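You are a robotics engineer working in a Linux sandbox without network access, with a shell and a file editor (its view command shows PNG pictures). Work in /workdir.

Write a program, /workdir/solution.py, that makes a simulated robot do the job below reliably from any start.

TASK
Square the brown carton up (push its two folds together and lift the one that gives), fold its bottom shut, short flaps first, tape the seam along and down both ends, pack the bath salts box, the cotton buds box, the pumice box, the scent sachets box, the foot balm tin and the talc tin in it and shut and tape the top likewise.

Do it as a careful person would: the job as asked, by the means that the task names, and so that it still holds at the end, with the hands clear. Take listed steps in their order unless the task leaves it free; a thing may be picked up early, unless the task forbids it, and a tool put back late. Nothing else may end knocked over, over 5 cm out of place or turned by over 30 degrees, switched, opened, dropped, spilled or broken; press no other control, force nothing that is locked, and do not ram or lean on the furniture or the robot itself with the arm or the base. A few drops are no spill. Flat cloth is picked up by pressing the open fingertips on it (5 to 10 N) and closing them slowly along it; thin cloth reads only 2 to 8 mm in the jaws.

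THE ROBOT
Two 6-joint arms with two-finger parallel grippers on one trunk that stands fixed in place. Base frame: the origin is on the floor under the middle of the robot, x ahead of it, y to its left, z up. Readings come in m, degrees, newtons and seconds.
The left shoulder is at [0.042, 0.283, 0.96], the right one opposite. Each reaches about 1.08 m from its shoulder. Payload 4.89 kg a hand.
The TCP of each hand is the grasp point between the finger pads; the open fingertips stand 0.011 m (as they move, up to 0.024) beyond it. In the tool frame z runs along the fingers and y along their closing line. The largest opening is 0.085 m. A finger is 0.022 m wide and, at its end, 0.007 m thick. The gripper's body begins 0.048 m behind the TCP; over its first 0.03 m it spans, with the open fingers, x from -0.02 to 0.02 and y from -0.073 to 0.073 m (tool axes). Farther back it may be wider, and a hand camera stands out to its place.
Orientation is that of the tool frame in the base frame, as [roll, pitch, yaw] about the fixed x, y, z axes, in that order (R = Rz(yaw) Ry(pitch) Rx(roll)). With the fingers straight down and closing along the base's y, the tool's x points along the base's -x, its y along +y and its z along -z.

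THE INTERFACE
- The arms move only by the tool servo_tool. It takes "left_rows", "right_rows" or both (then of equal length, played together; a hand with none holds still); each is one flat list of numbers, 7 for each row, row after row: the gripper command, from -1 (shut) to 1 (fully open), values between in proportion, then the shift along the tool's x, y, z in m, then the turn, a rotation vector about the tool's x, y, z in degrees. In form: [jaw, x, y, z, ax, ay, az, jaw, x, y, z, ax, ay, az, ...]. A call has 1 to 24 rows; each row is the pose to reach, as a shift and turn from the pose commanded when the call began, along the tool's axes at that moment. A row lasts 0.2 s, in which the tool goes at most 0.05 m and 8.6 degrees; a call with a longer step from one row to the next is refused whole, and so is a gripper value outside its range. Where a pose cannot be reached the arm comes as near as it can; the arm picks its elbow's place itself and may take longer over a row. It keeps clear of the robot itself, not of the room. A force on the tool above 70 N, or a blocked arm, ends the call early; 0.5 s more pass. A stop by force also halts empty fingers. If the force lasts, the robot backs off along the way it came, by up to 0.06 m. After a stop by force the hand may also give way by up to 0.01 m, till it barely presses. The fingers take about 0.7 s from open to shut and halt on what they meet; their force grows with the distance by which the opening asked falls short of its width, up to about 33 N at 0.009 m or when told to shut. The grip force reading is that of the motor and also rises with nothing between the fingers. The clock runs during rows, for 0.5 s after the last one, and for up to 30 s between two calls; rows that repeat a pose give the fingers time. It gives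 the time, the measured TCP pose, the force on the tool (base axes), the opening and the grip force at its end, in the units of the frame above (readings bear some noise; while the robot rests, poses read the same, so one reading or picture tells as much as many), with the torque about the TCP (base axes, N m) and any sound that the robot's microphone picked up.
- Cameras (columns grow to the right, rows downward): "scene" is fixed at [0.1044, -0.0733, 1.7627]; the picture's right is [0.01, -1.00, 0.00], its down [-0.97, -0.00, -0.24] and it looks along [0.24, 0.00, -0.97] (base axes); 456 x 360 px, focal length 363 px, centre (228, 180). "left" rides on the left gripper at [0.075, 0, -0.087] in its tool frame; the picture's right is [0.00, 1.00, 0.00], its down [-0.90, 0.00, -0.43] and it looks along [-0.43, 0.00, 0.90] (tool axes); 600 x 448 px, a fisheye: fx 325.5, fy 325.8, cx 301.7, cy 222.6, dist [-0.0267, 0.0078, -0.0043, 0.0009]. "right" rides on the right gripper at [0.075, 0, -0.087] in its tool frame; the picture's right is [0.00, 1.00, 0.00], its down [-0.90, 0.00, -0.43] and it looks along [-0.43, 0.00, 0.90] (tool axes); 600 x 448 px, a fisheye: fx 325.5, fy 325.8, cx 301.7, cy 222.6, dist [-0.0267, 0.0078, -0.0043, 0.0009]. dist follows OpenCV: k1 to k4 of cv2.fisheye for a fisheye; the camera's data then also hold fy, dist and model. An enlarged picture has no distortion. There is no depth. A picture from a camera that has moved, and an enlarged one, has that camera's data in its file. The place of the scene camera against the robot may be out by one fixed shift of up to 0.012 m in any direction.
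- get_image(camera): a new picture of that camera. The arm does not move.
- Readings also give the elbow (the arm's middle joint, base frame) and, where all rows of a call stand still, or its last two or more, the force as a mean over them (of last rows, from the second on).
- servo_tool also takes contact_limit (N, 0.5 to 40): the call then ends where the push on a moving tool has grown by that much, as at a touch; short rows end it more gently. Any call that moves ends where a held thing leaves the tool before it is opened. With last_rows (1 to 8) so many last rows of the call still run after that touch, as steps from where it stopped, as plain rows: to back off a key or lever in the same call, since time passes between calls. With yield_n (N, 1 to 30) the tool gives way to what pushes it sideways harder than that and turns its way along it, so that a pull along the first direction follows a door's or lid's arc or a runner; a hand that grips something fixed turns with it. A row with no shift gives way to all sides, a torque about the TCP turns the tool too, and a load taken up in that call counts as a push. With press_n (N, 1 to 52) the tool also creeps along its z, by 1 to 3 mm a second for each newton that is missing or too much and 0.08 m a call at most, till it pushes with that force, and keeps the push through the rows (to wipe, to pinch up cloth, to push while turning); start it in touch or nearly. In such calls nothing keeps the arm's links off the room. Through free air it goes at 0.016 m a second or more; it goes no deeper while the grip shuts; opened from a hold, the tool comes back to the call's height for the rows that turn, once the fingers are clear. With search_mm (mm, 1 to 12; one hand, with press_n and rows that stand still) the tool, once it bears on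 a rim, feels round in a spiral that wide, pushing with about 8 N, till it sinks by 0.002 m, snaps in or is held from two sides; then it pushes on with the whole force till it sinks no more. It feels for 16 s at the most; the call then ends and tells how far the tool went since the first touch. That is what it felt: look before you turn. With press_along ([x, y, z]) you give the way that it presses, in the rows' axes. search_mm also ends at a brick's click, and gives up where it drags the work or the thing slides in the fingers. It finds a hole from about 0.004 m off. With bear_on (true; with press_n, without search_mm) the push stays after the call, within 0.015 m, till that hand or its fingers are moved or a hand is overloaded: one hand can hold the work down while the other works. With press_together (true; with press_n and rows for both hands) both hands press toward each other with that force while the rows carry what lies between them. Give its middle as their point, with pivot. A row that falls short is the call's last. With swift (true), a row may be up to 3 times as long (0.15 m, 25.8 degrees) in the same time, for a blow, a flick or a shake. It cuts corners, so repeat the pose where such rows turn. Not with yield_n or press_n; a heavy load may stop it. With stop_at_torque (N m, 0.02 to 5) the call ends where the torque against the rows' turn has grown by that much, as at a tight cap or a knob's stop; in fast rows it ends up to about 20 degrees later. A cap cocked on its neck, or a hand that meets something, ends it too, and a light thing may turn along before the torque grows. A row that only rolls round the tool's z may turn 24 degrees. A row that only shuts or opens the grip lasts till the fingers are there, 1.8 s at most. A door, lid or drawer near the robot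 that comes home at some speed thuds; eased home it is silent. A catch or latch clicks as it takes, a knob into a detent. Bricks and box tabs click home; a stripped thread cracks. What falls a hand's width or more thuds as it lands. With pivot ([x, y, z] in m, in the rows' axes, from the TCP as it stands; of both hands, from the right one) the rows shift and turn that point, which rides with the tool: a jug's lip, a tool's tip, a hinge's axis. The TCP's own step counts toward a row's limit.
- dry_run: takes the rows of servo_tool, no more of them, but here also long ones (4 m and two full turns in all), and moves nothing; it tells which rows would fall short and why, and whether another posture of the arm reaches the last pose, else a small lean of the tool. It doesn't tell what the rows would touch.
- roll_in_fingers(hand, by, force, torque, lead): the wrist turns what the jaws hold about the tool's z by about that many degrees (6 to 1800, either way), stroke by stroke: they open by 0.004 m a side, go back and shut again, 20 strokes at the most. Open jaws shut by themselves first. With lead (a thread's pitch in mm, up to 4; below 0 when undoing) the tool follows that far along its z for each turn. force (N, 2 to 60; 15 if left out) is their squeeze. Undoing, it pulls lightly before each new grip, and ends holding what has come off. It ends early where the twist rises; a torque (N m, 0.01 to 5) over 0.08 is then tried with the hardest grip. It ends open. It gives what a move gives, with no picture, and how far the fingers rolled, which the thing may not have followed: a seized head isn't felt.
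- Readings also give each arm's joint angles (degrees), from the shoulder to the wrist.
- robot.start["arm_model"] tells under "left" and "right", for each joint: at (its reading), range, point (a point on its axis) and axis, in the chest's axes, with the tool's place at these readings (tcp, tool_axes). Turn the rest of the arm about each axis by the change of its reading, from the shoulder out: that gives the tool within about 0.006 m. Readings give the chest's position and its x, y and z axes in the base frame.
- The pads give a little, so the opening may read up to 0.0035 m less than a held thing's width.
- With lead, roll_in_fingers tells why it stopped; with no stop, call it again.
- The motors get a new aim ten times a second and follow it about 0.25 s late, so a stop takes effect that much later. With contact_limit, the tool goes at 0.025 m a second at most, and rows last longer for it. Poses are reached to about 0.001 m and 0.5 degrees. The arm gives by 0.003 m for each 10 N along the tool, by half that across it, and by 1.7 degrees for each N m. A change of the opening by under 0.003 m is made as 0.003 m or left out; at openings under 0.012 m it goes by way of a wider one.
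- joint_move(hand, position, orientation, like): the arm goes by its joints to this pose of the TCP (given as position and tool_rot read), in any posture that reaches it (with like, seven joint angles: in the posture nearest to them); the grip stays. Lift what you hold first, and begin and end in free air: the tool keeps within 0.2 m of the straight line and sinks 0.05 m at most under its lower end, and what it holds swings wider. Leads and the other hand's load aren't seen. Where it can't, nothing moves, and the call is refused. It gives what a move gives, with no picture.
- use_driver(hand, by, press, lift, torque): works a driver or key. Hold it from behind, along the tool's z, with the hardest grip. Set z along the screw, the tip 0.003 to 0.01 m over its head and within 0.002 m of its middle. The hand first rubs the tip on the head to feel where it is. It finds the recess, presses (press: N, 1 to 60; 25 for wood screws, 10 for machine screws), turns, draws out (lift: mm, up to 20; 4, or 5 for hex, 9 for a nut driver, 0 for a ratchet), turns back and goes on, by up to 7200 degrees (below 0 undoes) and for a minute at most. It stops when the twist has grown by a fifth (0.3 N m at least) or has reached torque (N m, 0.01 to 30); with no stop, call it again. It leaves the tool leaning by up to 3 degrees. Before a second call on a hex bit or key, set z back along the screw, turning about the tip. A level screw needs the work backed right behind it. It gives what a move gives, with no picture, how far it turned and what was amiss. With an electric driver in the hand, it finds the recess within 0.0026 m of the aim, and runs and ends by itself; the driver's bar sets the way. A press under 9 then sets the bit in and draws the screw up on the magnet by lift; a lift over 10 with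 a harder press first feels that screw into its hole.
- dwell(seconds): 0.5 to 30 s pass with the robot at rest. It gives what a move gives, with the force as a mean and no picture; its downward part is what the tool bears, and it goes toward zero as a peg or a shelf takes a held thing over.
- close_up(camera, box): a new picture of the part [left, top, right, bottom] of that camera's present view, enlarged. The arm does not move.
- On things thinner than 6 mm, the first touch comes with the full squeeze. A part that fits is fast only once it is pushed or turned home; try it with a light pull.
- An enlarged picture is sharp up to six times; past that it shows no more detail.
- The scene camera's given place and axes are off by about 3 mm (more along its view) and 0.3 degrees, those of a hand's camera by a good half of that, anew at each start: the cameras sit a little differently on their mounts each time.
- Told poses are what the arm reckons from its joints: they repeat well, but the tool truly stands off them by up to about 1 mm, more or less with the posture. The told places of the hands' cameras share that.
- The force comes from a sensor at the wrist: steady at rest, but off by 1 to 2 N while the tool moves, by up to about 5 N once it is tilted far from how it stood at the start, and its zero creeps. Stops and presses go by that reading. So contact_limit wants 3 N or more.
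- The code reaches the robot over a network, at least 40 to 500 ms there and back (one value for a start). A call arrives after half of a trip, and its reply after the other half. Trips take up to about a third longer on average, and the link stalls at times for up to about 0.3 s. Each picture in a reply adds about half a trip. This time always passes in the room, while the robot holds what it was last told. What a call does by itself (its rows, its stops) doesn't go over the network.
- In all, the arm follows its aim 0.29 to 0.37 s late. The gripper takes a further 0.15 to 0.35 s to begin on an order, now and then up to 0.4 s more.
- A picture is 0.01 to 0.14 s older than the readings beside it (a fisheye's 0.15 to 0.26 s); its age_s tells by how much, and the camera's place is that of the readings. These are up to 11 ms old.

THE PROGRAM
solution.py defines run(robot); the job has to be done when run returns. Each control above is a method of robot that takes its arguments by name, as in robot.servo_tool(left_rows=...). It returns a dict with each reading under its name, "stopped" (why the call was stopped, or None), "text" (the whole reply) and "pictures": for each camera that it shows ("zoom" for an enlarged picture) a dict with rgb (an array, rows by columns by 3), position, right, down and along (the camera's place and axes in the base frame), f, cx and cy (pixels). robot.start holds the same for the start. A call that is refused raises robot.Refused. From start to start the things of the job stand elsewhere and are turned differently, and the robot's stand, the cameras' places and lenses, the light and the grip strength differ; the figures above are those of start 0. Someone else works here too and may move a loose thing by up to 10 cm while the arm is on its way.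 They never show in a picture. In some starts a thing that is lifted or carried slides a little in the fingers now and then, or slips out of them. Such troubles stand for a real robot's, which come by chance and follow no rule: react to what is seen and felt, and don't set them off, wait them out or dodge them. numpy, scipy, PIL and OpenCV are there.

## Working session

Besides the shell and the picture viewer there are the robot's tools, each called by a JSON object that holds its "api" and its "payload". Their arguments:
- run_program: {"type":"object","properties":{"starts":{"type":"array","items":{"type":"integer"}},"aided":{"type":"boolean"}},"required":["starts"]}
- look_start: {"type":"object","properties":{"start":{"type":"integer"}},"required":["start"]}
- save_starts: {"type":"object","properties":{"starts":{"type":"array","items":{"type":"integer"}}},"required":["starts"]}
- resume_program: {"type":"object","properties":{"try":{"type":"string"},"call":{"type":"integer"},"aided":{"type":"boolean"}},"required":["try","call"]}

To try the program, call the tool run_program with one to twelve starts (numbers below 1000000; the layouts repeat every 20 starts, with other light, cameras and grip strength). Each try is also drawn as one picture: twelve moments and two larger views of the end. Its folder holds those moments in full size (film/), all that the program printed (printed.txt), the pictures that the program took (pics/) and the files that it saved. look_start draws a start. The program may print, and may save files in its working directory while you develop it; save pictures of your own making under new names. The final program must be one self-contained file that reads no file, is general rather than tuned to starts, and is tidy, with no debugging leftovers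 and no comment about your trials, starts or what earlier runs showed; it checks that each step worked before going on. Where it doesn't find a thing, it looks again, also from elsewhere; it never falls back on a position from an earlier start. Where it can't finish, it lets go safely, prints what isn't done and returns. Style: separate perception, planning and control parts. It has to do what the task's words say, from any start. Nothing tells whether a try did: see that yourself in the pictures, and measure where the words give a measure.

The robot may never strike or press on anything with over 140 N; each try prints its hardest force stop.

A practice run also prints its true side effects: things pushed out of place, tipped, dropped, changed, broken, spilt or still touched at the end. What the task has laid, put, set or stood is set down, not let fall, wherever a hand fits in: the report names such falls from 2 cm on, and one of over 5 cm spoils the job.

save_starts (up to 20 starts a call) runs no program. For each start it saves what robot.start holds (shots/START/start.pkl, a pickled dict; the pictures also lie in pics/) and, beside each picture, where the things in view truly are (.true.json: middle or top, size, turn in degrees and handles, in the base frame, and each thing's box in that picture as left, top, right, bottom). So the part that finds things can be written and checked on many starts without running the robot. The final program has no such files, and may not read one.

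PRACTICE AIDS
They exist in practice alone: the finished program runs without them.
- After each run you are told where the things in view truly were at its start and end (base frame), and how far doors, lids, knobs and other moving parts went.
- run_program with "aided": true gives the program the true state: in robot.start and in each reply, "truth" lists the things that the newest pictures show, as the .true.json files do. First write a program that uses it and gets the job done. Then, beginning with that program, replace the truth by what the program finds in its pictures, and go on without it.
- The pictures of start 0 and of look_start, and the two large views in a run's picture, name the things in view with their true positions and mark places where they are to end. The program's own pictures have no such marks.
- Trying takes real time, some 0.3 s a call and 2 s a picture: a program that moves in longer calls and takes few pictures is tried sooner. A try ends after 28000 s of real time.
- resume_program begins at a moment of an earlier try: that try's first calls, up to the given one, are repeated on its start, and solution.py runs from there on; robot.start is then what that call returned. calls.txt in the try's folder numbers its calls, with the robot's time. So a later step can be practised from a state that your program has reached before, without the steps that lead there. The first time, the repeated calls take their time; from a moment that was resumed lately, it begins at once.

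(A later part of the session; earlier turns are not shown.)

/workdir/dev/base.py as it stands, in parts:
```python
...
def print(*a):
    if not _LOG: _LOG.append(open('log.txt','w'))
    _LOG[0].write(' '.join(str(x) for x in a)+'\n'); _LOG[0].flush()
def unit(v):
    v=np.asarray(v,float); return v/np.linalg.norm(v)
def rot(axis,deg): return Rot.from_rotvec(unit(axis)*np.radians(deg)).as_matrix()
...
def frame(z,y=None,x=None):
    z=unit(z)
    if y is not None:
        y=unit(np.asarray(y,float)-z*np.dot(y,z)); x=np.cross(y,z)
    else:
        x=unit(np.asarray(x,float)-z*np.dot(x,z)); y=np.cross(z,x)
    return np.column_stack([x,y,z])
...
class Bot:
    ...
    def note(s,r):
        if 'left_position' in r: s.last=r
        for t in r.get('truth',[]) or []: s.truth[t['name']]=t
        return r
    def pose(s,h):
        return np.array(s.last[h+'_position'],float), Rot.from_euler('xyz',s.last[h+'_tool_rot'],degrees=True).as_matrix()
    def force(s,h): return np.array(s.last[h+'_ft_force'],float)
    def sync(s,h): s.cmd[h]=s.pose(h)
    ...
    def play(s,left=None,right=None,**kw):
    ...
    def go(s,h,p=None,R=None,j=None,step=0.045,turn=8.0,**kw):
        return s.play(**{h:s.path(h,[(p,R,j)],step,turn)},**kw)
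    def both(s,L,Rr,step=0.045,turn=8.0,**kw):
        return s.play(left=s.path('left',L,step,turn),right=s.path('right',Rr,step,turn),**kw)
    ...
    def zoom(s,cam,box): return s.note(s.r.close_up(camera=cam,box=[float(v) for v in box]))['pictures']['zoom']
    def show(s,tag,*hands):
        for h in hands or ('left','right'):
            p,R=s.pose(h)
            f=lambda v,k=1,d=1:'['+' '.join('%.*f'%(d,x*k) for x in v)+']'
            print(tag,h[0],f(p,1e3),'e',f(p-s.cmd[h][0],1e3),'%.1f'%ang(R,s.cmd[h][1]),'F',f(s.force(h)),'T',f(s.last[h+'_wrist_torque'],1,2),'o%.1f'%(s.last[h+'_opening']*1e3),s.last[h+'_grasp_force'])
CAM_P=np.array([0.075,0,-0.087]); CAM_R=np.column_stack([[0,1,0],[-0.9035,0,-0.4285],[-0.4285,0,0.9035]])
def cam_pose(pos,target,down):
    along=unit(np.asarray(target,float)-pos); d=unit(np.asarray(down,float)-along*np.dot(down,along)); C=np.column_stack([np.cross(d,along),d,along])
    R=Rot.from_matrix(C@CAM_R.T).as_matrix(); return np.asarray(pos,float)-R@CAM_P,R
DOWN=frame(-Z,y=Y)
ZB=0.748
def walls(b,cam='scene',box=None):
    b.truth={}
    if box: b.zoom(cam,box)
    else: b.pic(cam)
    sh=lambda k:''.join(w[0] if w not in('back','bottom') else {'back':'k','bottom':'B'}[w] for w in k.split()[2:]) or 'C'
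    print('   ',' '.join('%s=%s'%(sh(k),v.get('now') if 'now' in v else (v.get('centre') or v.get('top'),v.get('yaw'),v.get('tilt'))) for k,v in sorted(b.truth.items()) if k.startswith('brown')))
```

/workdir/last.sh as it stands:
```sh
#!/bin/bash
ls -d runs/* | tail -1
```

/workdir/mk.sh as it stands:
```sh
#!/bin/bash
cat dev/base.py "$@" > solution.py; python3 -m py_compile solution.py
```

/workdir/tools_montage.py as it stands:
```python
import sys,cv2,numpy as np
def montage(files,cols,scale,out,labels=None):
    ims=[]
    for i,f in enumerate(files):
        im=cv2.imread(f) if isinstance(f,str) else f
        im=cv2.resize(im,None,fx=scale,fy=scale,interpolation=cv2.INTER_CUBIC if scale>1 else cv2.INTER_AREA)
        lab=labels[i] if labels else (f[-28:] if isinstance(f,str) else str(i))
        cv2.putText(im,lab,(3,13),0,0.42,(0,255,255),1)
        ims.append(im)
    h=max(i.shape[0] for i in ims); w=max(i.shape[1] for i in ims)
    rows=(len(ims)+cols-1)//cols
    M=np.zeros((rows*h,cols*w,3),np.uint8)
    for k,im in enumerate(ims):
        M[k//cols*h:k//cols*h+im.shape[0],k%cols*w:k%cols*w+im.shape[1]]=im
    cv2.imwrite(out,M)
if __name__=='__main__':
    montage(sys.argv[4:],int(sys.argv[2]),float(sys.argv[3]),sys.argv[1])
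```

```bash
cd /workdir; d=$(./last.sh); cat $d/log.txt | sed 's/i=(.*None)//; s/T \[.*//; s/ e \[[^F]*F/ F/; s/[a-z][Bt]f=[-0-9.]* *//g'; python3 tools_montage.py tmp/m.png 4 0.7 $(ls $d/pics/*.png | tail -8)
```

```text
STOP stopped in row 1 (right hand): the force on the tool changed by as muc
    C=([0.44, 0.277, 0.75], -89.0, 0) kw=178.0  rw=2.0
push l [441.2 397.4 770.8] F [1.4 10.9 0.2] 
push r [439.3 6.0 769.8] F [-1.7 -12.0 1.0] 
a3 b0 l [441.3 397.0 781.1] F [1.5 11.8 -0.3] 
a3 b0 r [439.2 5.7 768.9] F [-2.1 -12.1 -0.2] 
a6 b0 l [440.9 396.7 792.3] F [1.3 12.2 -0.7] 
a6 b0 r [439.2 5.7 768.8] F [-1.6 -11.7 -0.5] 
    C=([0.441, 0.277, 0.765], -89.0, 4) kw=178.0  lw=2.0 rw=2.0
a10 b0 l [441.5 395.2 808.3] F [1.2 12.8 -0.3] 
a10 b0 r [439.3 5.5 768.7] F [-1.3 -12.7 -0.7] 
a15 b0 l [440.9 391.9 826.2] F [1.2 11.2 0.5] 
a15 b0 r [439.1 4.1 768.7] F [-2.3 -11.9 -1.3] 
    C=([0.441, 0.273, 0.789], -89.0, 9) kw=178.0  lw=2.0 rw=2.0
a22 b0 l [441.1 385.7 853.1] F [1.1 14.5 2.2] 
a22 b0 r [438.7 2.2 768.7] F [-1.2 -13.3 0.0] 
    C=([0.441, 0.268, 0.808], -89.0, 13) kw=178.0  lw=2.0 rw=2.0
a30 b5 l [440.8 369.2 879.6] F [0.6 4.7 0.4] 
a30 b5 r [439.1 5.4 782.4] F [-1.0 -4.3 -1.0] 
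a33 b20 l [440.7 363.2 889.5] F [0.1 3.2 -0.3] 
a33 b20 r [439.1 13.4 820.8] F [-0.7 -3.6 -0.9] 
    C=([0.441, 0.259, 0.809], -89.0, 32) kw=125.7  lw=54.3 rw=54.3
a35 b40 l [440.7 359.5 895.8] F [0.2 2.3 -0.6] 
a35 b40 r [439.1 39.1 866.4] F [-0.7 -2.2 -0.8] 
a38 b52 l [440.4 352.3 904.4] F [0.3 1.9 -0.7] 
a38 b52 r [439.1 61.9 887.6] F [-0.2 -2.0 -0.1] 
    C=([0.441, 0.252, 0.817], -89.0, 37) kw=88.4  lw=91.6 rw=91.6
a42 b68 l [440.8 344.1 917.8] F [0.4 4.0 1.2] 
a42 b68 r [438.4 97.2 908.1] F [-1.0 -4.3 -2.3] 
    C=([0.44, 0.245, 0.824], -89.0, 42) kw=67.6  lw=112.4 rw=112.4
a45 b85 l [440.9 340.7 922.9] F [0.3 5.9 3.9] 
a45 b85 r [438.8 138.9 918.4] F [-0.2 -4.9 -1.3] 
a48 b97 l [441.9 345.6 929.2] F [0.9 41.6 1.3] 
a48 b97 r [440.1 158.3 918.6] F [-1.0 -45.4 7.0] 
    C=([0.444, 0.256, 0.833], -90.0, 49) kw=45.0  lw=135.1 rw=135.0
STOP stopped in row 4 (left hand): the held thing left the tool; the comman
a45 b85 l [440.6 339.6 922.0] F [0.0 1.5 0.2] 
a45 b85 r [438.7 140.4 919.7] F [0.1 -0.7 0.4] 
a44 b76 l [441.2 340.5 921.8] F [0.4 3.1 2.4] 
a44 b76 r [439.6 117.1 914.9] F [-1.0 -1.9 -0.3] 
a42 b68 l [439.9 343.4 916.6] F [0.4 1.5 0.5] 
a42 b68 r [439.7 97.8 909.0] F [-0.1 -0.6 1.3] 
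    C=([0.441, 0.253, 0.827], -90.0, 45) kw=70.0  lw=110.0 rw=110.0
a40 b60 l [440.0 348.0 910.3] F [-0.5 1.4 0.4] 
a40 b60 r [439.9 79.2 899.7] F [0.1 0.0 0.9] 
a38 b52 l [440.2 352.8 904.5] F [-0.2 0.8 0.1] 
a38 b52 r [440.4 62.1 888.0] F [0.5 -0.5 1.1] 
    C=([0.441, 0.257, 0.821], -90.0, 40) kw=89.8  lw=90.2 rw=90.2
a36 b44 l [440.1 357.2 898.5] F [-0.7 0.3 0.3] 
a36 b44 r [440.0 47.0 874.4] F [0.2 0.9 0.7] 
    C=([0.441, 0.259, 0.818], -90.0, 39) kw=115.0  lw=65.0 rw=65.0
a33 b35 l [439.6 363.3 889.2] F [-0.3 0.2 0.8] 
a33 b35 r [439.8 32.9 855.9] F [0.2 0.5 1.4] 
    C=([0.441, 0.262, 0.813], -90.0, 36) kw=115.4  lw=64.6 rw=64.6
    C=([0.441, 0.287, 0.75], -90.0, 0) kw=110.9  lw=69.1 rw=69.1
```

View /workdir/tmp/m.png

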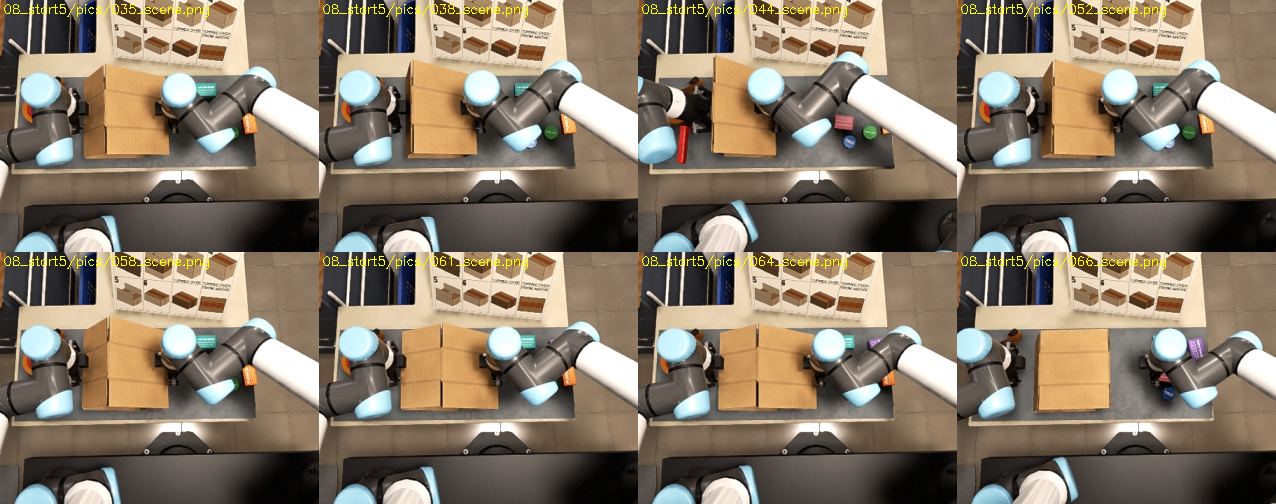

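```bash
cd /workdir
sed -n 32,42p runs/008_start5/calls.txt
cat > dev/e4.py <<'E'
def run(robot):
    b=Bot(robot)
    RL=frame(-Z,x=Y); RR=frame(-Z,x=-Y)
    tip=0.0206
    Hb=np.array([0.44,0.277,ZB])+[0,-0.11,0.003]
    def poses(a,bb,pre):
        ar,br=np.radians([a,bb]); out=[]
        ps=Hb+[0,0.22*np.cos(ar),0.22*np.sin(ar)]; pm=Hb+[0,-0.15*np.cos(br),0.15*np.sin(br)]
        d=unit(ps-pm); t=0.003*np.sin(np.radians(a+bb)/2)
        R1=rot(X,-max(0,bb-70))@RL; R2=rot(X,max(0,a-70))@RR
        return (ps+d*(t-pre)+R1@np.array([0.011,0,-tip+0.0025]),R1),(pm-d*(t-pre)+R2@np.array([0.011,0,-tip+0.0015]),R2)
    def to(a,bb,w=1.5,look=False):
        l,r=poses(a,bb,0.001)
        b.both([l],[r],step=0.008,turn=4); b.note(robot.dwell(seconds=w)); print(a,bb,'F',b.force('left')[1:],b.force('right')[1:],'mean %.2f'%((b.force('left')[1]-b.force('right')[1])/2))
        if look: walls(b)
    to(45,86,look=True)
    for k in range(3): to(45,86,10)
    for a,bb in [(44,76),(42,68),(40,60),(38,52),(37,46),(36,40),(33,32)]: to(a,bb,look=bb<55)
    for a,bb in [(36,40),(38,52),(42,68),(45,86),(42,68),(38,52),(36,40),(33,32)]: to(a,bb,look=bb<35)
E
./mk.sh dev/e4.py
```

```text
32 39.9 s dwell
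33 40.1 s get_image
34 42.2 s servo_tool
35 43.3 s dwell
36 45.0 s servo_tool
37 46.1 s dwell
38 46.4 s get_image
39 48.3 s servo_tool
40 49.5 s dwell
41 50.9 s servo_tool
42 52.0 s dwell
```

{"api": "resume_program", "payload": {"try": "008_start5", "call": 35, "aided": true}}

```text
start 5: the program ran to its end; ended at 139 s after 44 calls; force stops 0; side effects: none; picture: runs/009_start5/film.png
truly, at the start (base frame, m): brown carton middle [0.444, 0.254, 0.75], turned -90.0 degrees; bath salts box middle [0.525, -0.189, 0.766], turned -170.0 degrees; brown carton inside top [0.4, 0.255, 0.826], turned -90.0 degrees; cotton buds box middle [0.557, -0.069, 0.764], turned -90.0 degrees; pumice box middle [0.43, -0.219, 0.762], turned 6.0 degrees; scent sachets box middle [0.437, -0.064, 0.763], turned 82.0 degrees; foot balm tin middle [0.399, -0.153, 0.763], turned 80.0 degrees; talc tin middle [0.367, -0.079, 0.767], turned -113.0 degrees; red tape gun middle [0.458, 0.516, 0.777], turned -2.0 degrees; brown carton left top flap middle [0.53, 0.289, 0.756], turned to 0.0 degrees (shut 90.0, open 0.0); brown carton front top flap middle [0.533, 0.254, 0.75], turned to 0.0 degrees (shut 90.0, open 0.0); brown carton right top flap middle [0.528, 0.069, 0.752], turned to -0.0 degrees (shut 90.0, open 0.0); carton leaflet middle [0.771, 0.047, 0.873], turned -97.0 degrees; brown carton left wall middle [0.445, 0.29, 0.756], turned to 2.0 degrees (shut 90.0, open 0.0); brown carton right wall middle [0.443, 0.069, 0.752], turned to 2.0 degrees (shut 90.0, open 0.0); brown carton back top flap middle [0.532, 0.104, 0.759], turned to 0.0 degrees (shut 90.0, open 0.0)
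truly, at the end (base frame, m): brown carton middle [0.444, 0.255, 0.849], turned -90.0 degrees; bath salts box middle [0.525, -0.189, 0.766], turned -170.0 degrees; brown carton inside top [0.399, 0.187, 0.884], turned -90.0 degrees; cotton buds box middle [0.557, -0.069, 0.764], turned -90.0 degrees; pumice box middle [0.43, -0.219, 0.762], turned 6.0 degrees; scent sachets box middle [0.437, -0.063, 0.763], turned 82.0 degrees; foot balm tin middle [0.399, -0.153, 0.763], turned 80.0 degrees; talc tin middle [0.367, -0.079, 0.767], turned -113.0 degrees; brown carton back wall middle [0.443, 0.102, 0.85], turned to 117.2 degrees (shut 90.0, open 0.0); brown carton back bottom flap middle [0.354, 0.102, 0.85], turned to 0.0 degrees (shut 90.0, open 0.0); brown carton back top flap middle [0.532, 0.101, 0.85], turned to 0.0 degrees (shut 90.0, open 0.0); brown carton right wall middle [0.443, 0.128, 0.75], turned to 62.8 degrees (shut 90.0, open 0.0); brown carton front bottom flap middle [0.355, 0.256, 0.849], turned to -0.0 degrees (shut 90.0, open 0.0); brown carton left wall middle [0.444, 0.228, 0.949], turned to 62.8 degrees (shut 90.0, open 0.0); brown carton front top flap middle [0.533, 0.254, 0.849], turned to -0.0 degrees (shut 90.0, open 0.0); brown carton right bottom flap middle [0.358, 0.129, 0.75], turned to 0.0 degrees (shut 90.0, open 0.0)
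truly, parts that move: brown carton left top flap turns from 90 (shut) to 0 (open) degrees: 0 at the start, 0 to 0 on the way, 0 at the end; brown carton front top flap turns from 90 (shut) to 0 (open) degrees: 0 at the start, 0 to 0 on the way, -0 at the end; brown carton right top flap turns from 90 (shut) to 0 (open) degrees: -0 at the start, -0 to -0 on the way, 0 at the end; brown carton left wall turns from 90 (shut) to 0 (open) degrees: 2 at the start, 2 to 130.7 on the way, 62.8 at the end; brown carton right wall turns from 90 (shut) to 0 (open) degrees: 2 at the start, 2 to 130.7 on the way, 62.8 at the end; brown carton back top flap turns from 90 (shut) to 0 (open) degrees: 0 at the start, 0 to 0 on the way, 0 at the end; brown carton back wall turns from 90 (shut) to 0 (open) degrees: 178 at the start, 49.3 to 178 on the way, 117.2 at the end; brown carton right bottom flap turns from 90 (shut) to 0 (open) degrees: -0 at the start, -0 to -0 on the way, 0 at the end
```

```bash
cd /workdir; d=$(./last.sh); cat $d/log.txt | sed 's/i=(.*None)//; s/T \[.*//; s/ e \[[^F]*F/ F/; s/[a-z][Bt]f=[-0-9.]* *//g'
```

```text
45 86 F [4.3 3.2] [-3.7  0.1] mean 4.00
    C=([0.443, 0.254, 0.833], -90.0, 50) kw=49.4  lw=130.6 rw=130.6
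45 86 F [4.2 3.1] [-3.8 -0.1] mean 4.00
45 86 F [4.2 3. ] [-3.6  0.3] mean 3.90
45 86 F [4.1 3. ] [-3.3  0. ] mean 3.70
44 76 F [1.2 0.1] [-0.4  0.8] mean 0.80
42 68 F [0.7 0. ] [-0.1  1.1] mean 0.40
40 60 F [0.1 0.5] [0.4 0.5] mean -0.15
38 52 F [-0.1  0.1] [0.2 0.8] mean -0.15
    C=([0.443, 0.235, 0.851], -90.0, 65) kw=114.6 lw=65.4 rw=65.4
37 46 F [-0.2  0.4] [0.5 0.3] mean -0.35
    C=([0.443, 0.235, 0.851], -90.0, 65) kw=114.6 lw=65.4 rw=65.4
36 40 F [0.1 0.3] [0.6 1.2] mean -0.25
    C=([0.443, 0.235, 0.851], -90.0, 65) kw=114.6 lw=65.4 rw=65.4
33 32 F [-0.2  0.5] [1.  0.6] mean -0.60
    C=([0.443, 0.235, 0.851], -90.0, 65) kw=114.6 rw=65.4
36 40 F [ 0.4 -0.2] [0.3 0.1] mean 0.05
38 52 F [ 0.1 -0.5] [0.3 0.4] mean -0.10
42 68 F [ 0.2 -0.2] [0.1 0.5] mean 0.05
45 86 F [35.6  4.7] [-40.4   8.3] mean 38.00
STOP stopped in row 5 (left hand): the held thing left the tool; the comman
42 68 F [ 0.4 -0.1] [0.8 0.9] mean -0.20
38 52 F [0.  0.3] [0.8 0.5] mean -0.40
36 40 F [-0.1  0.2] [0.7 0.9] mean -0.40
33 32 F [0.  0.2] [0.4 0.7] mean -0.20
    C=([0.444, 0.255, 0.849], -90.0, 63) kw=117.2 lw=62.8 rw=62.8
```

```bash
cd /workdir
cat > dev/gun.py <<'E'
ROLLER=np.array([0.1412,-0.0497,0.0])
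def gun_axes(e,al):
    a=np.radians(al); u=e*np.cos(a)-Z*np.sin(a); v=-e*np.sin(a)-Z*np.cos(a)
    return np.column_stack([u,v,np.cross(u,v)])
def gun_tool(r,e,al,grip,Rg):
    G=gun_axes(e,al); return r+G@(grip-ROLLER),G@Rg
def roller_now(b,grip,Rg):
    p,R=b.pose('left'); return p+R@Rg.T@(ROLLER-grip)
def aim(b,cam,P,half):
    pic=b.last_pic.get(cam)
def zoom_at(b,h,P,half):
    p,R=b.pose(h); q=CAM_R.T@(R.T@(P-p)-CAM_P); r=np.hypot(q[0],q[1]); th=np.arctan2(r,q[2]); uv=np.array([301.7,222.6])+325.5*th*q[:2]/r
    uv=np.clip(uv,[half*1.33,half],[600-half*1.33,448-half])
    return b.zoom(h,[uv[0]-half*1.33,uv[1]-half,uv[0]+half*1.33,uv[1]+half])
E
cat > dev/e5.py <<'E'
def run(robot):
    b=Bot(robot)
    g=np.array([0.458,0.516,0.777]); G=rot(Z,-2)
    grip=np.array([-0.055,-0.0165,0.0]); Rg=DOWN
    p=g+G@grip; R=G@Rg
    cp,cR=cam_pose(np.array([0.22,0.17,0.90]),[0.44,0.24,0.78],X)
    b.both([(p+0.1*Z,R,0.3),(p,R,0.3)],[(np.array([0.4,-0.1,1.0]),cR),(cp,cR)]); b.show('at')
    b.grip('left',-1); b.show('grip','left'); b.pic('left')
    b.go('left',p+0.03*Z,step=0.015); b.note(robot.dwell(seconds=1)); b.show('lift','left'); b.pic('scene'); print(b.truth.get('red tape gun'))
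    b.go('left',p+0.24*Z)
    e=-Y; r=np.array([0.444,0.33,0.80])
    b.go('left',*gun_tool(r,e,70,grip,Rg)); b.note(robot.dwell(seconds=1)); b.show('over','left'); print(b.last['left_joint angles']); zoom_at(b,'right',r+0.03*Z,110); print(b.truth.get('red tape gun'))
    b.go('left',*gun_tool(r-0.04*Z,e,70,grip,Rg),contact_limit=5); b.show('touch','left'); r=roller_now(b,grip,Rg); print('roller',r)
    zoom_at(b,'right',r,50)
    al=b.cmd['left'][1].T@-Z
    b.play(left=[b.cmd['left']+(-1,)]*8,press_n=8,press_along=list(al)); b.show('press','left')
    b.cmd['left']=(b.pose('left')[0]-0.0012*Z,b.cmd['left'][1])
    for k in range(4):
        b.go('left',b.cmd['left'][0]+0.03*e,step=0.006); b.show('roll','left'); r=roller_now(b,grip,Rg); print('roller',r, b.last['text'].split('\n')[0])
        if k in(0,3): zoom_at(b,'right',r,70)
    walls(b)
    r=r+0.02*Z+0.01*e
    b.go('left',*gun_tool(r,e,70,grip,Rg),step=0.006); b.show('up','left'); zoom_at(b,'right',r,60)
    for a in (90,110,125,140,155):
        b.play(left=[gun_tool(r,e,x,grip,Rg)+(-1,) for x in np.arange(a-(20 if a<120 else 15),a+1,2.5)[1:]]); b.show('tilt%d'%a,'left'); zoom_at(b,'right',r,60)
        if a==125: r=r+0.02*Z
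    print(b.last['text'])
E
./mk.sh dev/gun.py dev/e5.py
```

```text
(no output)
```

{"api": "run_program", "payload": {"starts": [5], "aided": true}}

```text
start 5: the program ran to its end; ended at 44 s after 32 calls; force stops 0; side effects: tape gun is still touched; picture: runs/010_start5/film.png
truly, at the start (base frame, m): brown carton middle [0.444, 0.254, 0.75], turned -90.0 degrees; bath salts box middle [0.525, -0.189, 0.766], turned -170.0 degrees; brown carton inside top [0.4, 0.255, 0.826], turned -90.0 degrees; cotton buds box middle [0.557, -0.069, 0.764], turned -90.0 degrees; pumice box middle [0.43, -0.219, 0.762], turned 6.0 degrees; scent sachets box middle [0.437, -0.064, 0.763], turned 82.0 degrees; foot balm tin middle [0.399, -0.153, 0.763], turned 80.0 degrees; talc tin middle [0.367, -0.079, 0.767], turned -113.0 degrees; red tape gun middle [0.458, 0.516, 0.777], turned -2.0 degrees; brown carton left top flap middle [0.53, 0.289, 0.756], turned to 0.0 degrees (shut 90.0, open 0.0); brown carton front top flap middle [0.533, 0.254, 0.75], turned to 0.0 degrees (shut 90.0, open 0.0); brown carton right top flap middle [0.528, 0.069, 0.752], turned to -0.0 degrees (shut 90.0, open 0.0); carton leaflet middle [0.771, 0.047, 0.873], turned -97.0 degrees; brown carton left wall middle [0.445, 0.29, 0.756], turned to 2.0 degrees (shut 90.0, open 0.0); brown carton right wall middle [0.443, 0.069, 0.752], turned to 2.0 degrees (shut 90.0, open 0.0); brown carton back top flap middle [0.532, 0.104, 0.759], turned to 0.0 degrees (shut 90.0, open 0.0)
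truly, at the end (base frame, m): brown carton middle [0.444, 0.254, 0.75], turned -90.0 degrees; bath salts box middle [0.525, -0.189, 0.766], turned -170.0 degrees; brown carton inside top [0.4, 0.255, 0.826], turned -90.0 degrees; cotton buds box middle [0.557, -0.07, 0.764], turned -90.0 degrees; pumice box middle [0.43, -0.219, 0.762], turned 6.0 degrees; scent sachets box middle [0.437, -0.064, 0.763], turned 82.0 degrees; foot balm tin middle [0.399, -0.153, 0.763], turned 80.0 degrees; talc tin middle [0.367, -0.079, 0.767], turned -113.0 degrees; red tape gun middle [0.444, 0.086, 0.912], turned 90.0 degrees; brown carton back bottom flap middle [0.354, 0.105, 0.759], turned to 0.0 degrees (shut 90.0, open 0.0); brown carton front bottom flap middle [0.356, 0.255, 0.75], turned to 0.0 degrees (shut 90.0, open 0.0); brown carton left bottom flap middle [0.36, 0.29, 0.756], turned to 0.0 degrees (shut 90.0, open 0.0); brown carton right bottom flap middle [0.358, 0.07, 0.752], turned to -0.0 degrees (shut 90.0, open 0.0); brown carton back wall middle [0.443, 0.104, 0.759], turned to 178.0 degrees (shut 90.0, open 0.0); packing board middle [0.454, 0.189, 0.744], turned -90.0 degrees; brown carton left wall middle [0.445, 0.289, 0.756], turned to 2.0 degrees (shut 90.0, open 0.0)
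truly, parts that move: brown carton left top flap turns from 90 (shut) to 0 (open) degrees: 0 at the start, 0 to 0 on the way, 0 at the end; brown carton front top flap turns from 90 (shut) to 0 (open) degrees: 0 at the start, 0 to 0 on the way, 0 at the end; brown carton right top flap turns from 90 (shut) to 0 (open) degrees: -0 at the start, -0 to -0 on the way, -0 at the end; brown carton left wall turns from 90 (shut) to 0 (open) degrees: 2 at the start, 2 to 2 on the way, 2 at the end; brown carton right wall turns from 90 (shut) to 0 (open) degrees: 2 at the start, 2 to 2 on the way, 2 at the end; brown carton back top flap turns from 90 (shut) to 0 (open) degrees: 0 at the start, 0 to 0 on the way, 0 at the end; brown carton back bottom flap turns from 90 (shut) to 0 (open) degrees: 0 at the start, 0 to 0 on the way, 0 at the end; brown carton front bottom flap turns from 90 (shut) to 0 (open) degrees: 0 at the start, 0 to 0 on the way, 0 at the end
```

```bash
cd /workdir; d=$(./last.sh); cat $d/log.txt | sed 's/i=(.*None)//; s/[a-z][Bt]f=[-0-9.]* *//g' | grep -v "^\(left\|right\|chest\)_\? *"; python3 tools_montage.py tmp/m.png 4 0.75 $(ls $d/pics/*.png | grep -v "000_\|scene")
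```

```text
at l [402.2 501.3 777.1] e [-0.3 -0.1 0.1] 0.3 F [-0.2 0.1 0.3] T [-0.04 -0.04 0.02] o55.2 0.0
at r [328.9 186.4 871.0] e [-1.0 -0.4 -0.2] 0.1 F [0.1 0.3 1.4] T [-0.09 0.12 -0.04] o85.1 0.2
grip l [402.1 501.0 777.1] e [-0.4 -0.4 0.1] 0.4 F [-0.4 -0.2 -0.1] T [0.01 0.19 0.02] o22.1 37.9
lift l [402.4 501.1 807.3] e [-0.1 -0.3 0.3] 0.4 F [-0.5 -0.1 -4.1] T [-0.05 0.24 -0.04] o22.1 37.8
{'name': 'red tape gun', 'centre': [0.458, 0.517, 0.807], 'size': [0.307, 0.125, 0.058], 'yaw': -2.0, 'tilt': 0, 'foot_top_z': [0.778, 0.836], 'handles': [[0.364, 0.503, 0.807]]}
over l [444.7 427.9 973.5] e [0.7 -0.4 0.5] 0.3 F [-0.6 4.6 -7.4] T [0.18 0.54 0.73] o22.1 37.9
[-13.0, 41.1, 0.0, 80.8, 31.8, 103.2, -19.9]
{'name': 'red tape gun', 'centre': [0.444, 0.425, 0.916], 'size': [0.307, 0.125, 0.058], 'yaw': -90.0, 'tilt': 90, 'foot_top_z': [0.75, 1.081], 'handles': [[0.444, 0.441, 1.009]]}
STOP stopped in row 1 (left hand): the force on the tool changed by as much
touch l [444.3 428.3 941.1] e [0.0 0.0 0.0] 0.0 F [-0.8 3.8 -7.6] T [0.17 0.58 0.65] o22.1 37.9
roller [0.4431 0.3291 0.7686]
press l [443.8 429.0 938.1] e [-0.5 0.7 -3.0] 1.4 F [-0.9 5.7 3.4] T [-0.68 0.55 0.66] o22.1 37.8
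roll l [443.9 398.8 938.7] e [0.1 -0.2 1.8] 1.5 F [-1.1 5.9 4.2] T [-0.74 0.56 0.64] o22.1 38.4
roller [0.4424 0.2951 0.7689] time_s: 23.6
roll l [444.0 369.3 938.7] e [0.2 0.3 1.8] 1.8 F [-1.1 6.6 6.1] T [-0.91 0.59 0.71] o22.1 38.0
roller [0.4425 0.2647 0.7694] time_s: 25.7
roll l [444.0 338.8 939.4] e [0.2 -0.2 2.5] 1.9 F [-1.1 6.5 6.8] T [-1.01 0.57 0.67] o22.3 37.8
roller [0.4424 0.2339 0.7703] time_s: 27.5
roll l [443.9 308.5 938.9] e [0.1 -0.5 2.0] 2.0 F [-1.0 6.1 6.0] T [-1.02 0.58 0.73] o22.3 38.0
roller [0.4422 0.2034 0.77  ] time_s: 29.3
    C=([0.444, 0.254, 0.75], -90.0, 0) kw=178.0 lw=2.0 
up l [442.7 290.8 961.1] e [0.5 -0.9 -1.9] 0.3 F [-0.6 4.2 -7.5] T [0.15 0.58 0.67] o22.1 38.3
tilt90 l [443.0 225.8 983.8] e [0.8 -0.8 -2.4] 0.6 F [-0.5 4.3 -7.3] T [0.01 0.52 0.68] o22.1 37.2
tilt110 l [443.5 156.7 982.7] e [1.3 -0.7 -3.0] 0.4 F [-0.9 4.2 -7.5] T [-0.08 0.53 0.69] o22.1 37.4
tilt125 l [443.6 107.5 967.0] e [1.4 -0.5 -2.7] 0.4 F [-0.9 4.2 -7.1] T [-0.14 0.50 0.68] o22.1 38.0
tilt140 l [443.8 63.7 958.2] e [1.6 -0.7 -3.3] 0.6 F [-0.5 4.3 -7.0] T [-0.19 0.51 0.70] o22.1 37.9
tilt155 l [444.1 28.8 919.7] e [1.9 -0.8 -3.3] 0.4 F [-0.5 4.1 -7.3] T [-0.23 0.55 0.69] o22.1 38.4
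time_s: 44.0
```

View /workdir/tmp/m.png

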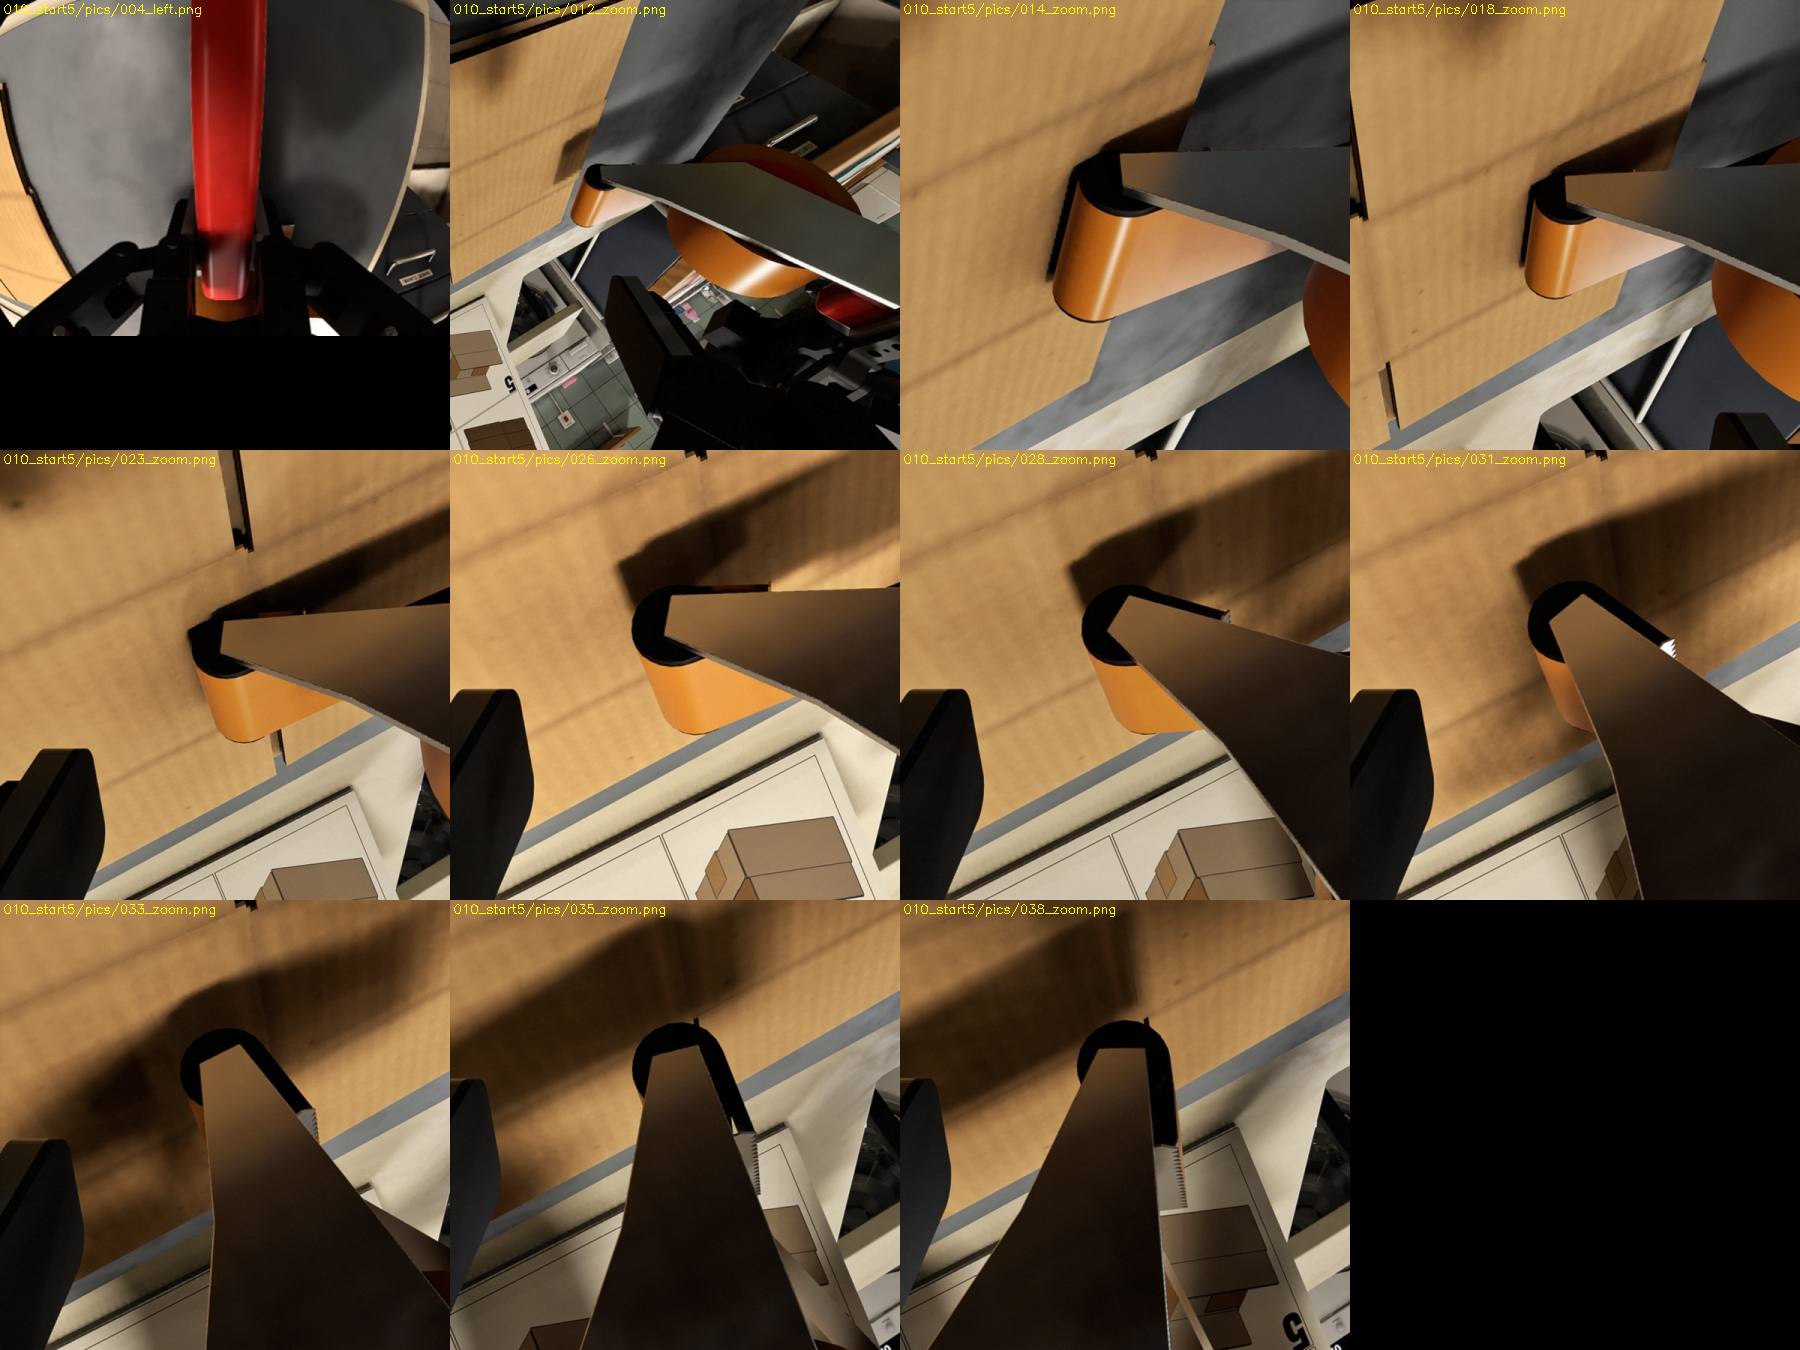

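```bash
cd /workdir
python3 - <<'E'
s=open('dev/base.py').read()
s=s.replace("        if 'left_position' in r: s.last=r\n","""        if 'left_position' in r:
            s.last=r
            for l in r['text'].split('\\n'):
                if not l.startswith(('left_','right_','time_s','chest','left joints','right joints','stopped in')): print('  MSG',l[:200])
""")
open('dev/base.py','w').write(s)
E
sed -n 7,12p runs/010_start5/calls.txt
cat > dev/e6.py <<'E'
def run(robot):
    b=Bot(robot)
    grip=np.array([-0.055,-0.0165,0.0]); Rg=DOWN; e=-Y
    for al,y0,F,dy in [(122,0.35,10,0.05),(40,0.28,10,0.05),(90,0.21,28,0.05),(90,0.10,12,-0.04)]:
        r=np.array([0.444,y0,0.80])
        b.go('left',*gun_tool(r,e,al,grip,Rg)); b.note(robot.dwell(seconds=0.5)); f0=b.force('left')
        b.go('left',*gun_tool(r-0.04*Z,e,al,grip,Rg),contact_limit=5); r=roller_now(b,grip,Rg)
        b.go('left',b.cmd['left'][0]-F*0.00028*Z,step=0.001); b.note(robot.dwell(seconds=1.5)); print(al,'press',b.force('left')-f0)
        b.go('left',b.cmd['left'][0]+dy*e,step=0.005); print('roll',b.force('left')-f0)
        b.go('left',b.cmd['left'][0]+0.025*Z,step=0.006); print('up',b.force('left')-f0); zoom_at(b,'right',roller_now(b,grip,Rg),70)
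    b.zoom('scene',[100,110,300,240])
E
./mk.sh dev/gun.py dev/e6.py
```

```text
7 11.5 s servo_tool
8 14.9 s servo_tool
9 16.6 s dwell
10 16.7 s close_up
11 19.2 s servo_tool
12 19.3 s close_up
```

{"api": "resume_program", "payload": {"try": "010_start5", "call": 9}}

```text
start 5: the program ran to its end; ended at 75 s after 33 calls; force stops 0; side effects: tape gun is still touched; picture: runs/011_start5/film.png
truly, at the start (base frame, m): brown carton middle [0.444, 0.254, 0.75], turned -90.0 degrees; bath salts box middle [0.525, -0.189, 0.766], turned -170.0 degrees; brown carton inside top [0.4, 0.255, 0.826], turned -90.0 degrees; cotton buds box middle [0.557, -0.069, 0.764], turned -90.0 degrees; pumice box middle [0.43, -0.219, 0.762], turned 6.0 degrees; scent sachets box middle [0.437, -0.064, 0.763], turned 82.0 degrees; foot balm tin middle [0.399, -0.153, 0.763], turned 80.0 degrees; talc tin middle [0.367, -0.079, 0.767], turned -113.0 degrees; red tape gun middle [0.458, 0.516, 0.777], turned -2.0 degrees; brown carton left top flap middle [0.53, 0.289, 0.756], turned to 0.0 degrees (shut 90.0, open 0.0); brown carton front top flap middle [0.533, 0.254, 0.75], turned to 0.0 degrees (shut 90.0, open 0.0); brown carton right top flap middle [0.528, 0.069, 0.752], turned to -0.0 degrees (shut 90.0, open 0.0); carton leaflet middle [0.771, 0.047, 0.873], turned -97.0 degrees; brown carton left wall middle [0.445, 0.29, 0.756], turned to 2.0 degrees (shut 90.0, open 0.0); brown carton right wall middle [0.443, 0.069, 0.752], turned to 2.0 degrees (shut 90.0, open 0.0); brown carton back top flap middle [0.532, 0.104, 0.759], turned to 0.0 degrees (shut 90.0, open 0.0)
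truly, at the end (base frame, m): brown carton middle [0.449, 0.216, 0.75], turned -90.0 degrees; bath salts box middle [0.525, -0.189, 0.766], turned -170.0 degrees; brown carton inside top [0.404, 0.216, 0.826], turned -90.0 degrees; cotton buds box middle [0.558, -0.076, 0.764], turned -90.0 degrees; pumice box middle [0.43, -0.219, 0.762], turned 6.0 degrees; scent sachets box middle [0.441, -0.076, 0.763], turned 90.0 degrees; foot balm tin middle [0.399, -0.153, 0.763], turned 80.0 degrees; talc tin middle [0.367, -0.079, 0.767], turned -113.0 degrees; red tape gun middle [0.454, 0.191, 0.937], turned -1.0 degrees; brown carton front bottom flap middle [0.36, 0.215, 0.75], turned to 0.1 degrees (shut 90.0, open 0.0); brown carton left bottom flap middle [0.364, 0.251, 0.756], turned to 0.0 degrees (shut 90.0, open 0.0); brown carton back bottom flap middle [0.361, 0.065, 0.759], turned to 0.0 degrees (shut 90.0, open 0.0); brown carton left wall middle [0.449, 0.251, 0.756], turned to 2.0 degrees (shut 90.0, open 0.0); packing board middle [0.454, 0.189, 0.744], turned -90.0 degrees; brown carton right bottom flap middle [0.365, 0.03, 0.752], turned to -0.0 degrees (shut 90.0, open 0.0); brown carton back wall middle [0.45, 0.066, 0.759], turned to 178.0 degrees (shut 90.0, open 0.0)
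truly, parts that move: brown carton left top flap turns from 90 (shut) to 0 (open) degrees: 0 at the start, 0 to 0 on the way, 0 at the end; brown carton front top flap turns from 90 (shut) to 0 (open) degrees: 0 at the start, 0 to 0 on the way, 0 at the end; brown carton right top flap turns from 90 (shut) to 0 (open) degrees: -0 at the start, -0 to -0 on the way, -0 at the end; brown carton left wall turns from 90 (shut) to 0 (open) degrees: 2 at the start, 2 to 2 on the way, 2 at the end; brown carton right wall turns from 90 (shut) to 0 (open) degrees: 2 at the start, 2 to 2 on the way, 2 at the end; brown carton back top flap turns from 90 (shut) to 0 (open) degrees: 0 at the start, 0 to 0 on the way, 0 at the end; brown carton back bottom flap turns from 90 (shut) to 0 (open) degrees: 0 at the start, 0 to 0 on the way, 0 at the end; brown carton front bottom flap turns from 90 (shut) to 0 (open) degrees: 0 at the start, 0 to 0.1 on the way, 0.1 at the end
```

```bash
cd /workdir; d=$(./last.sh); cat $d/log.txt | sed 's/i=(.*None)//; s/[a-z][Bt]f=[-0-9.]* *//g' ; python3 tools_montage.py tmp/m.png 5 0.6 $(ls $d/pics/*zoom.png | tail -5)
```

```text
STOP stopped in row 1 (left hand): the force on the tool changed by as much
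122 press [-0.2 -1.1  7.4]
roll [-0.2  0.6  9.2]
up [ 0.2 -0.4 -0.2]
STOP stopped in row 1 (left hand): the force on the tool changed by as much
40 press [0.5 2.3 9.6]
roll [-0.1  4.6 10.5]
up [-0.1  0.1 -0.6]
STOP stopped in row 1 (left hand): the force on the tool changed by as much
90 press [-1.9  1.7 24.2]
roll [-0.5  1.  10.5]
up [-0.2 -0.3 -0.3]
90 press [0.1 0.  1.1]
roll [ 0.1 -0.6  3.6]
up [-0.1  0.  -0.2]
```

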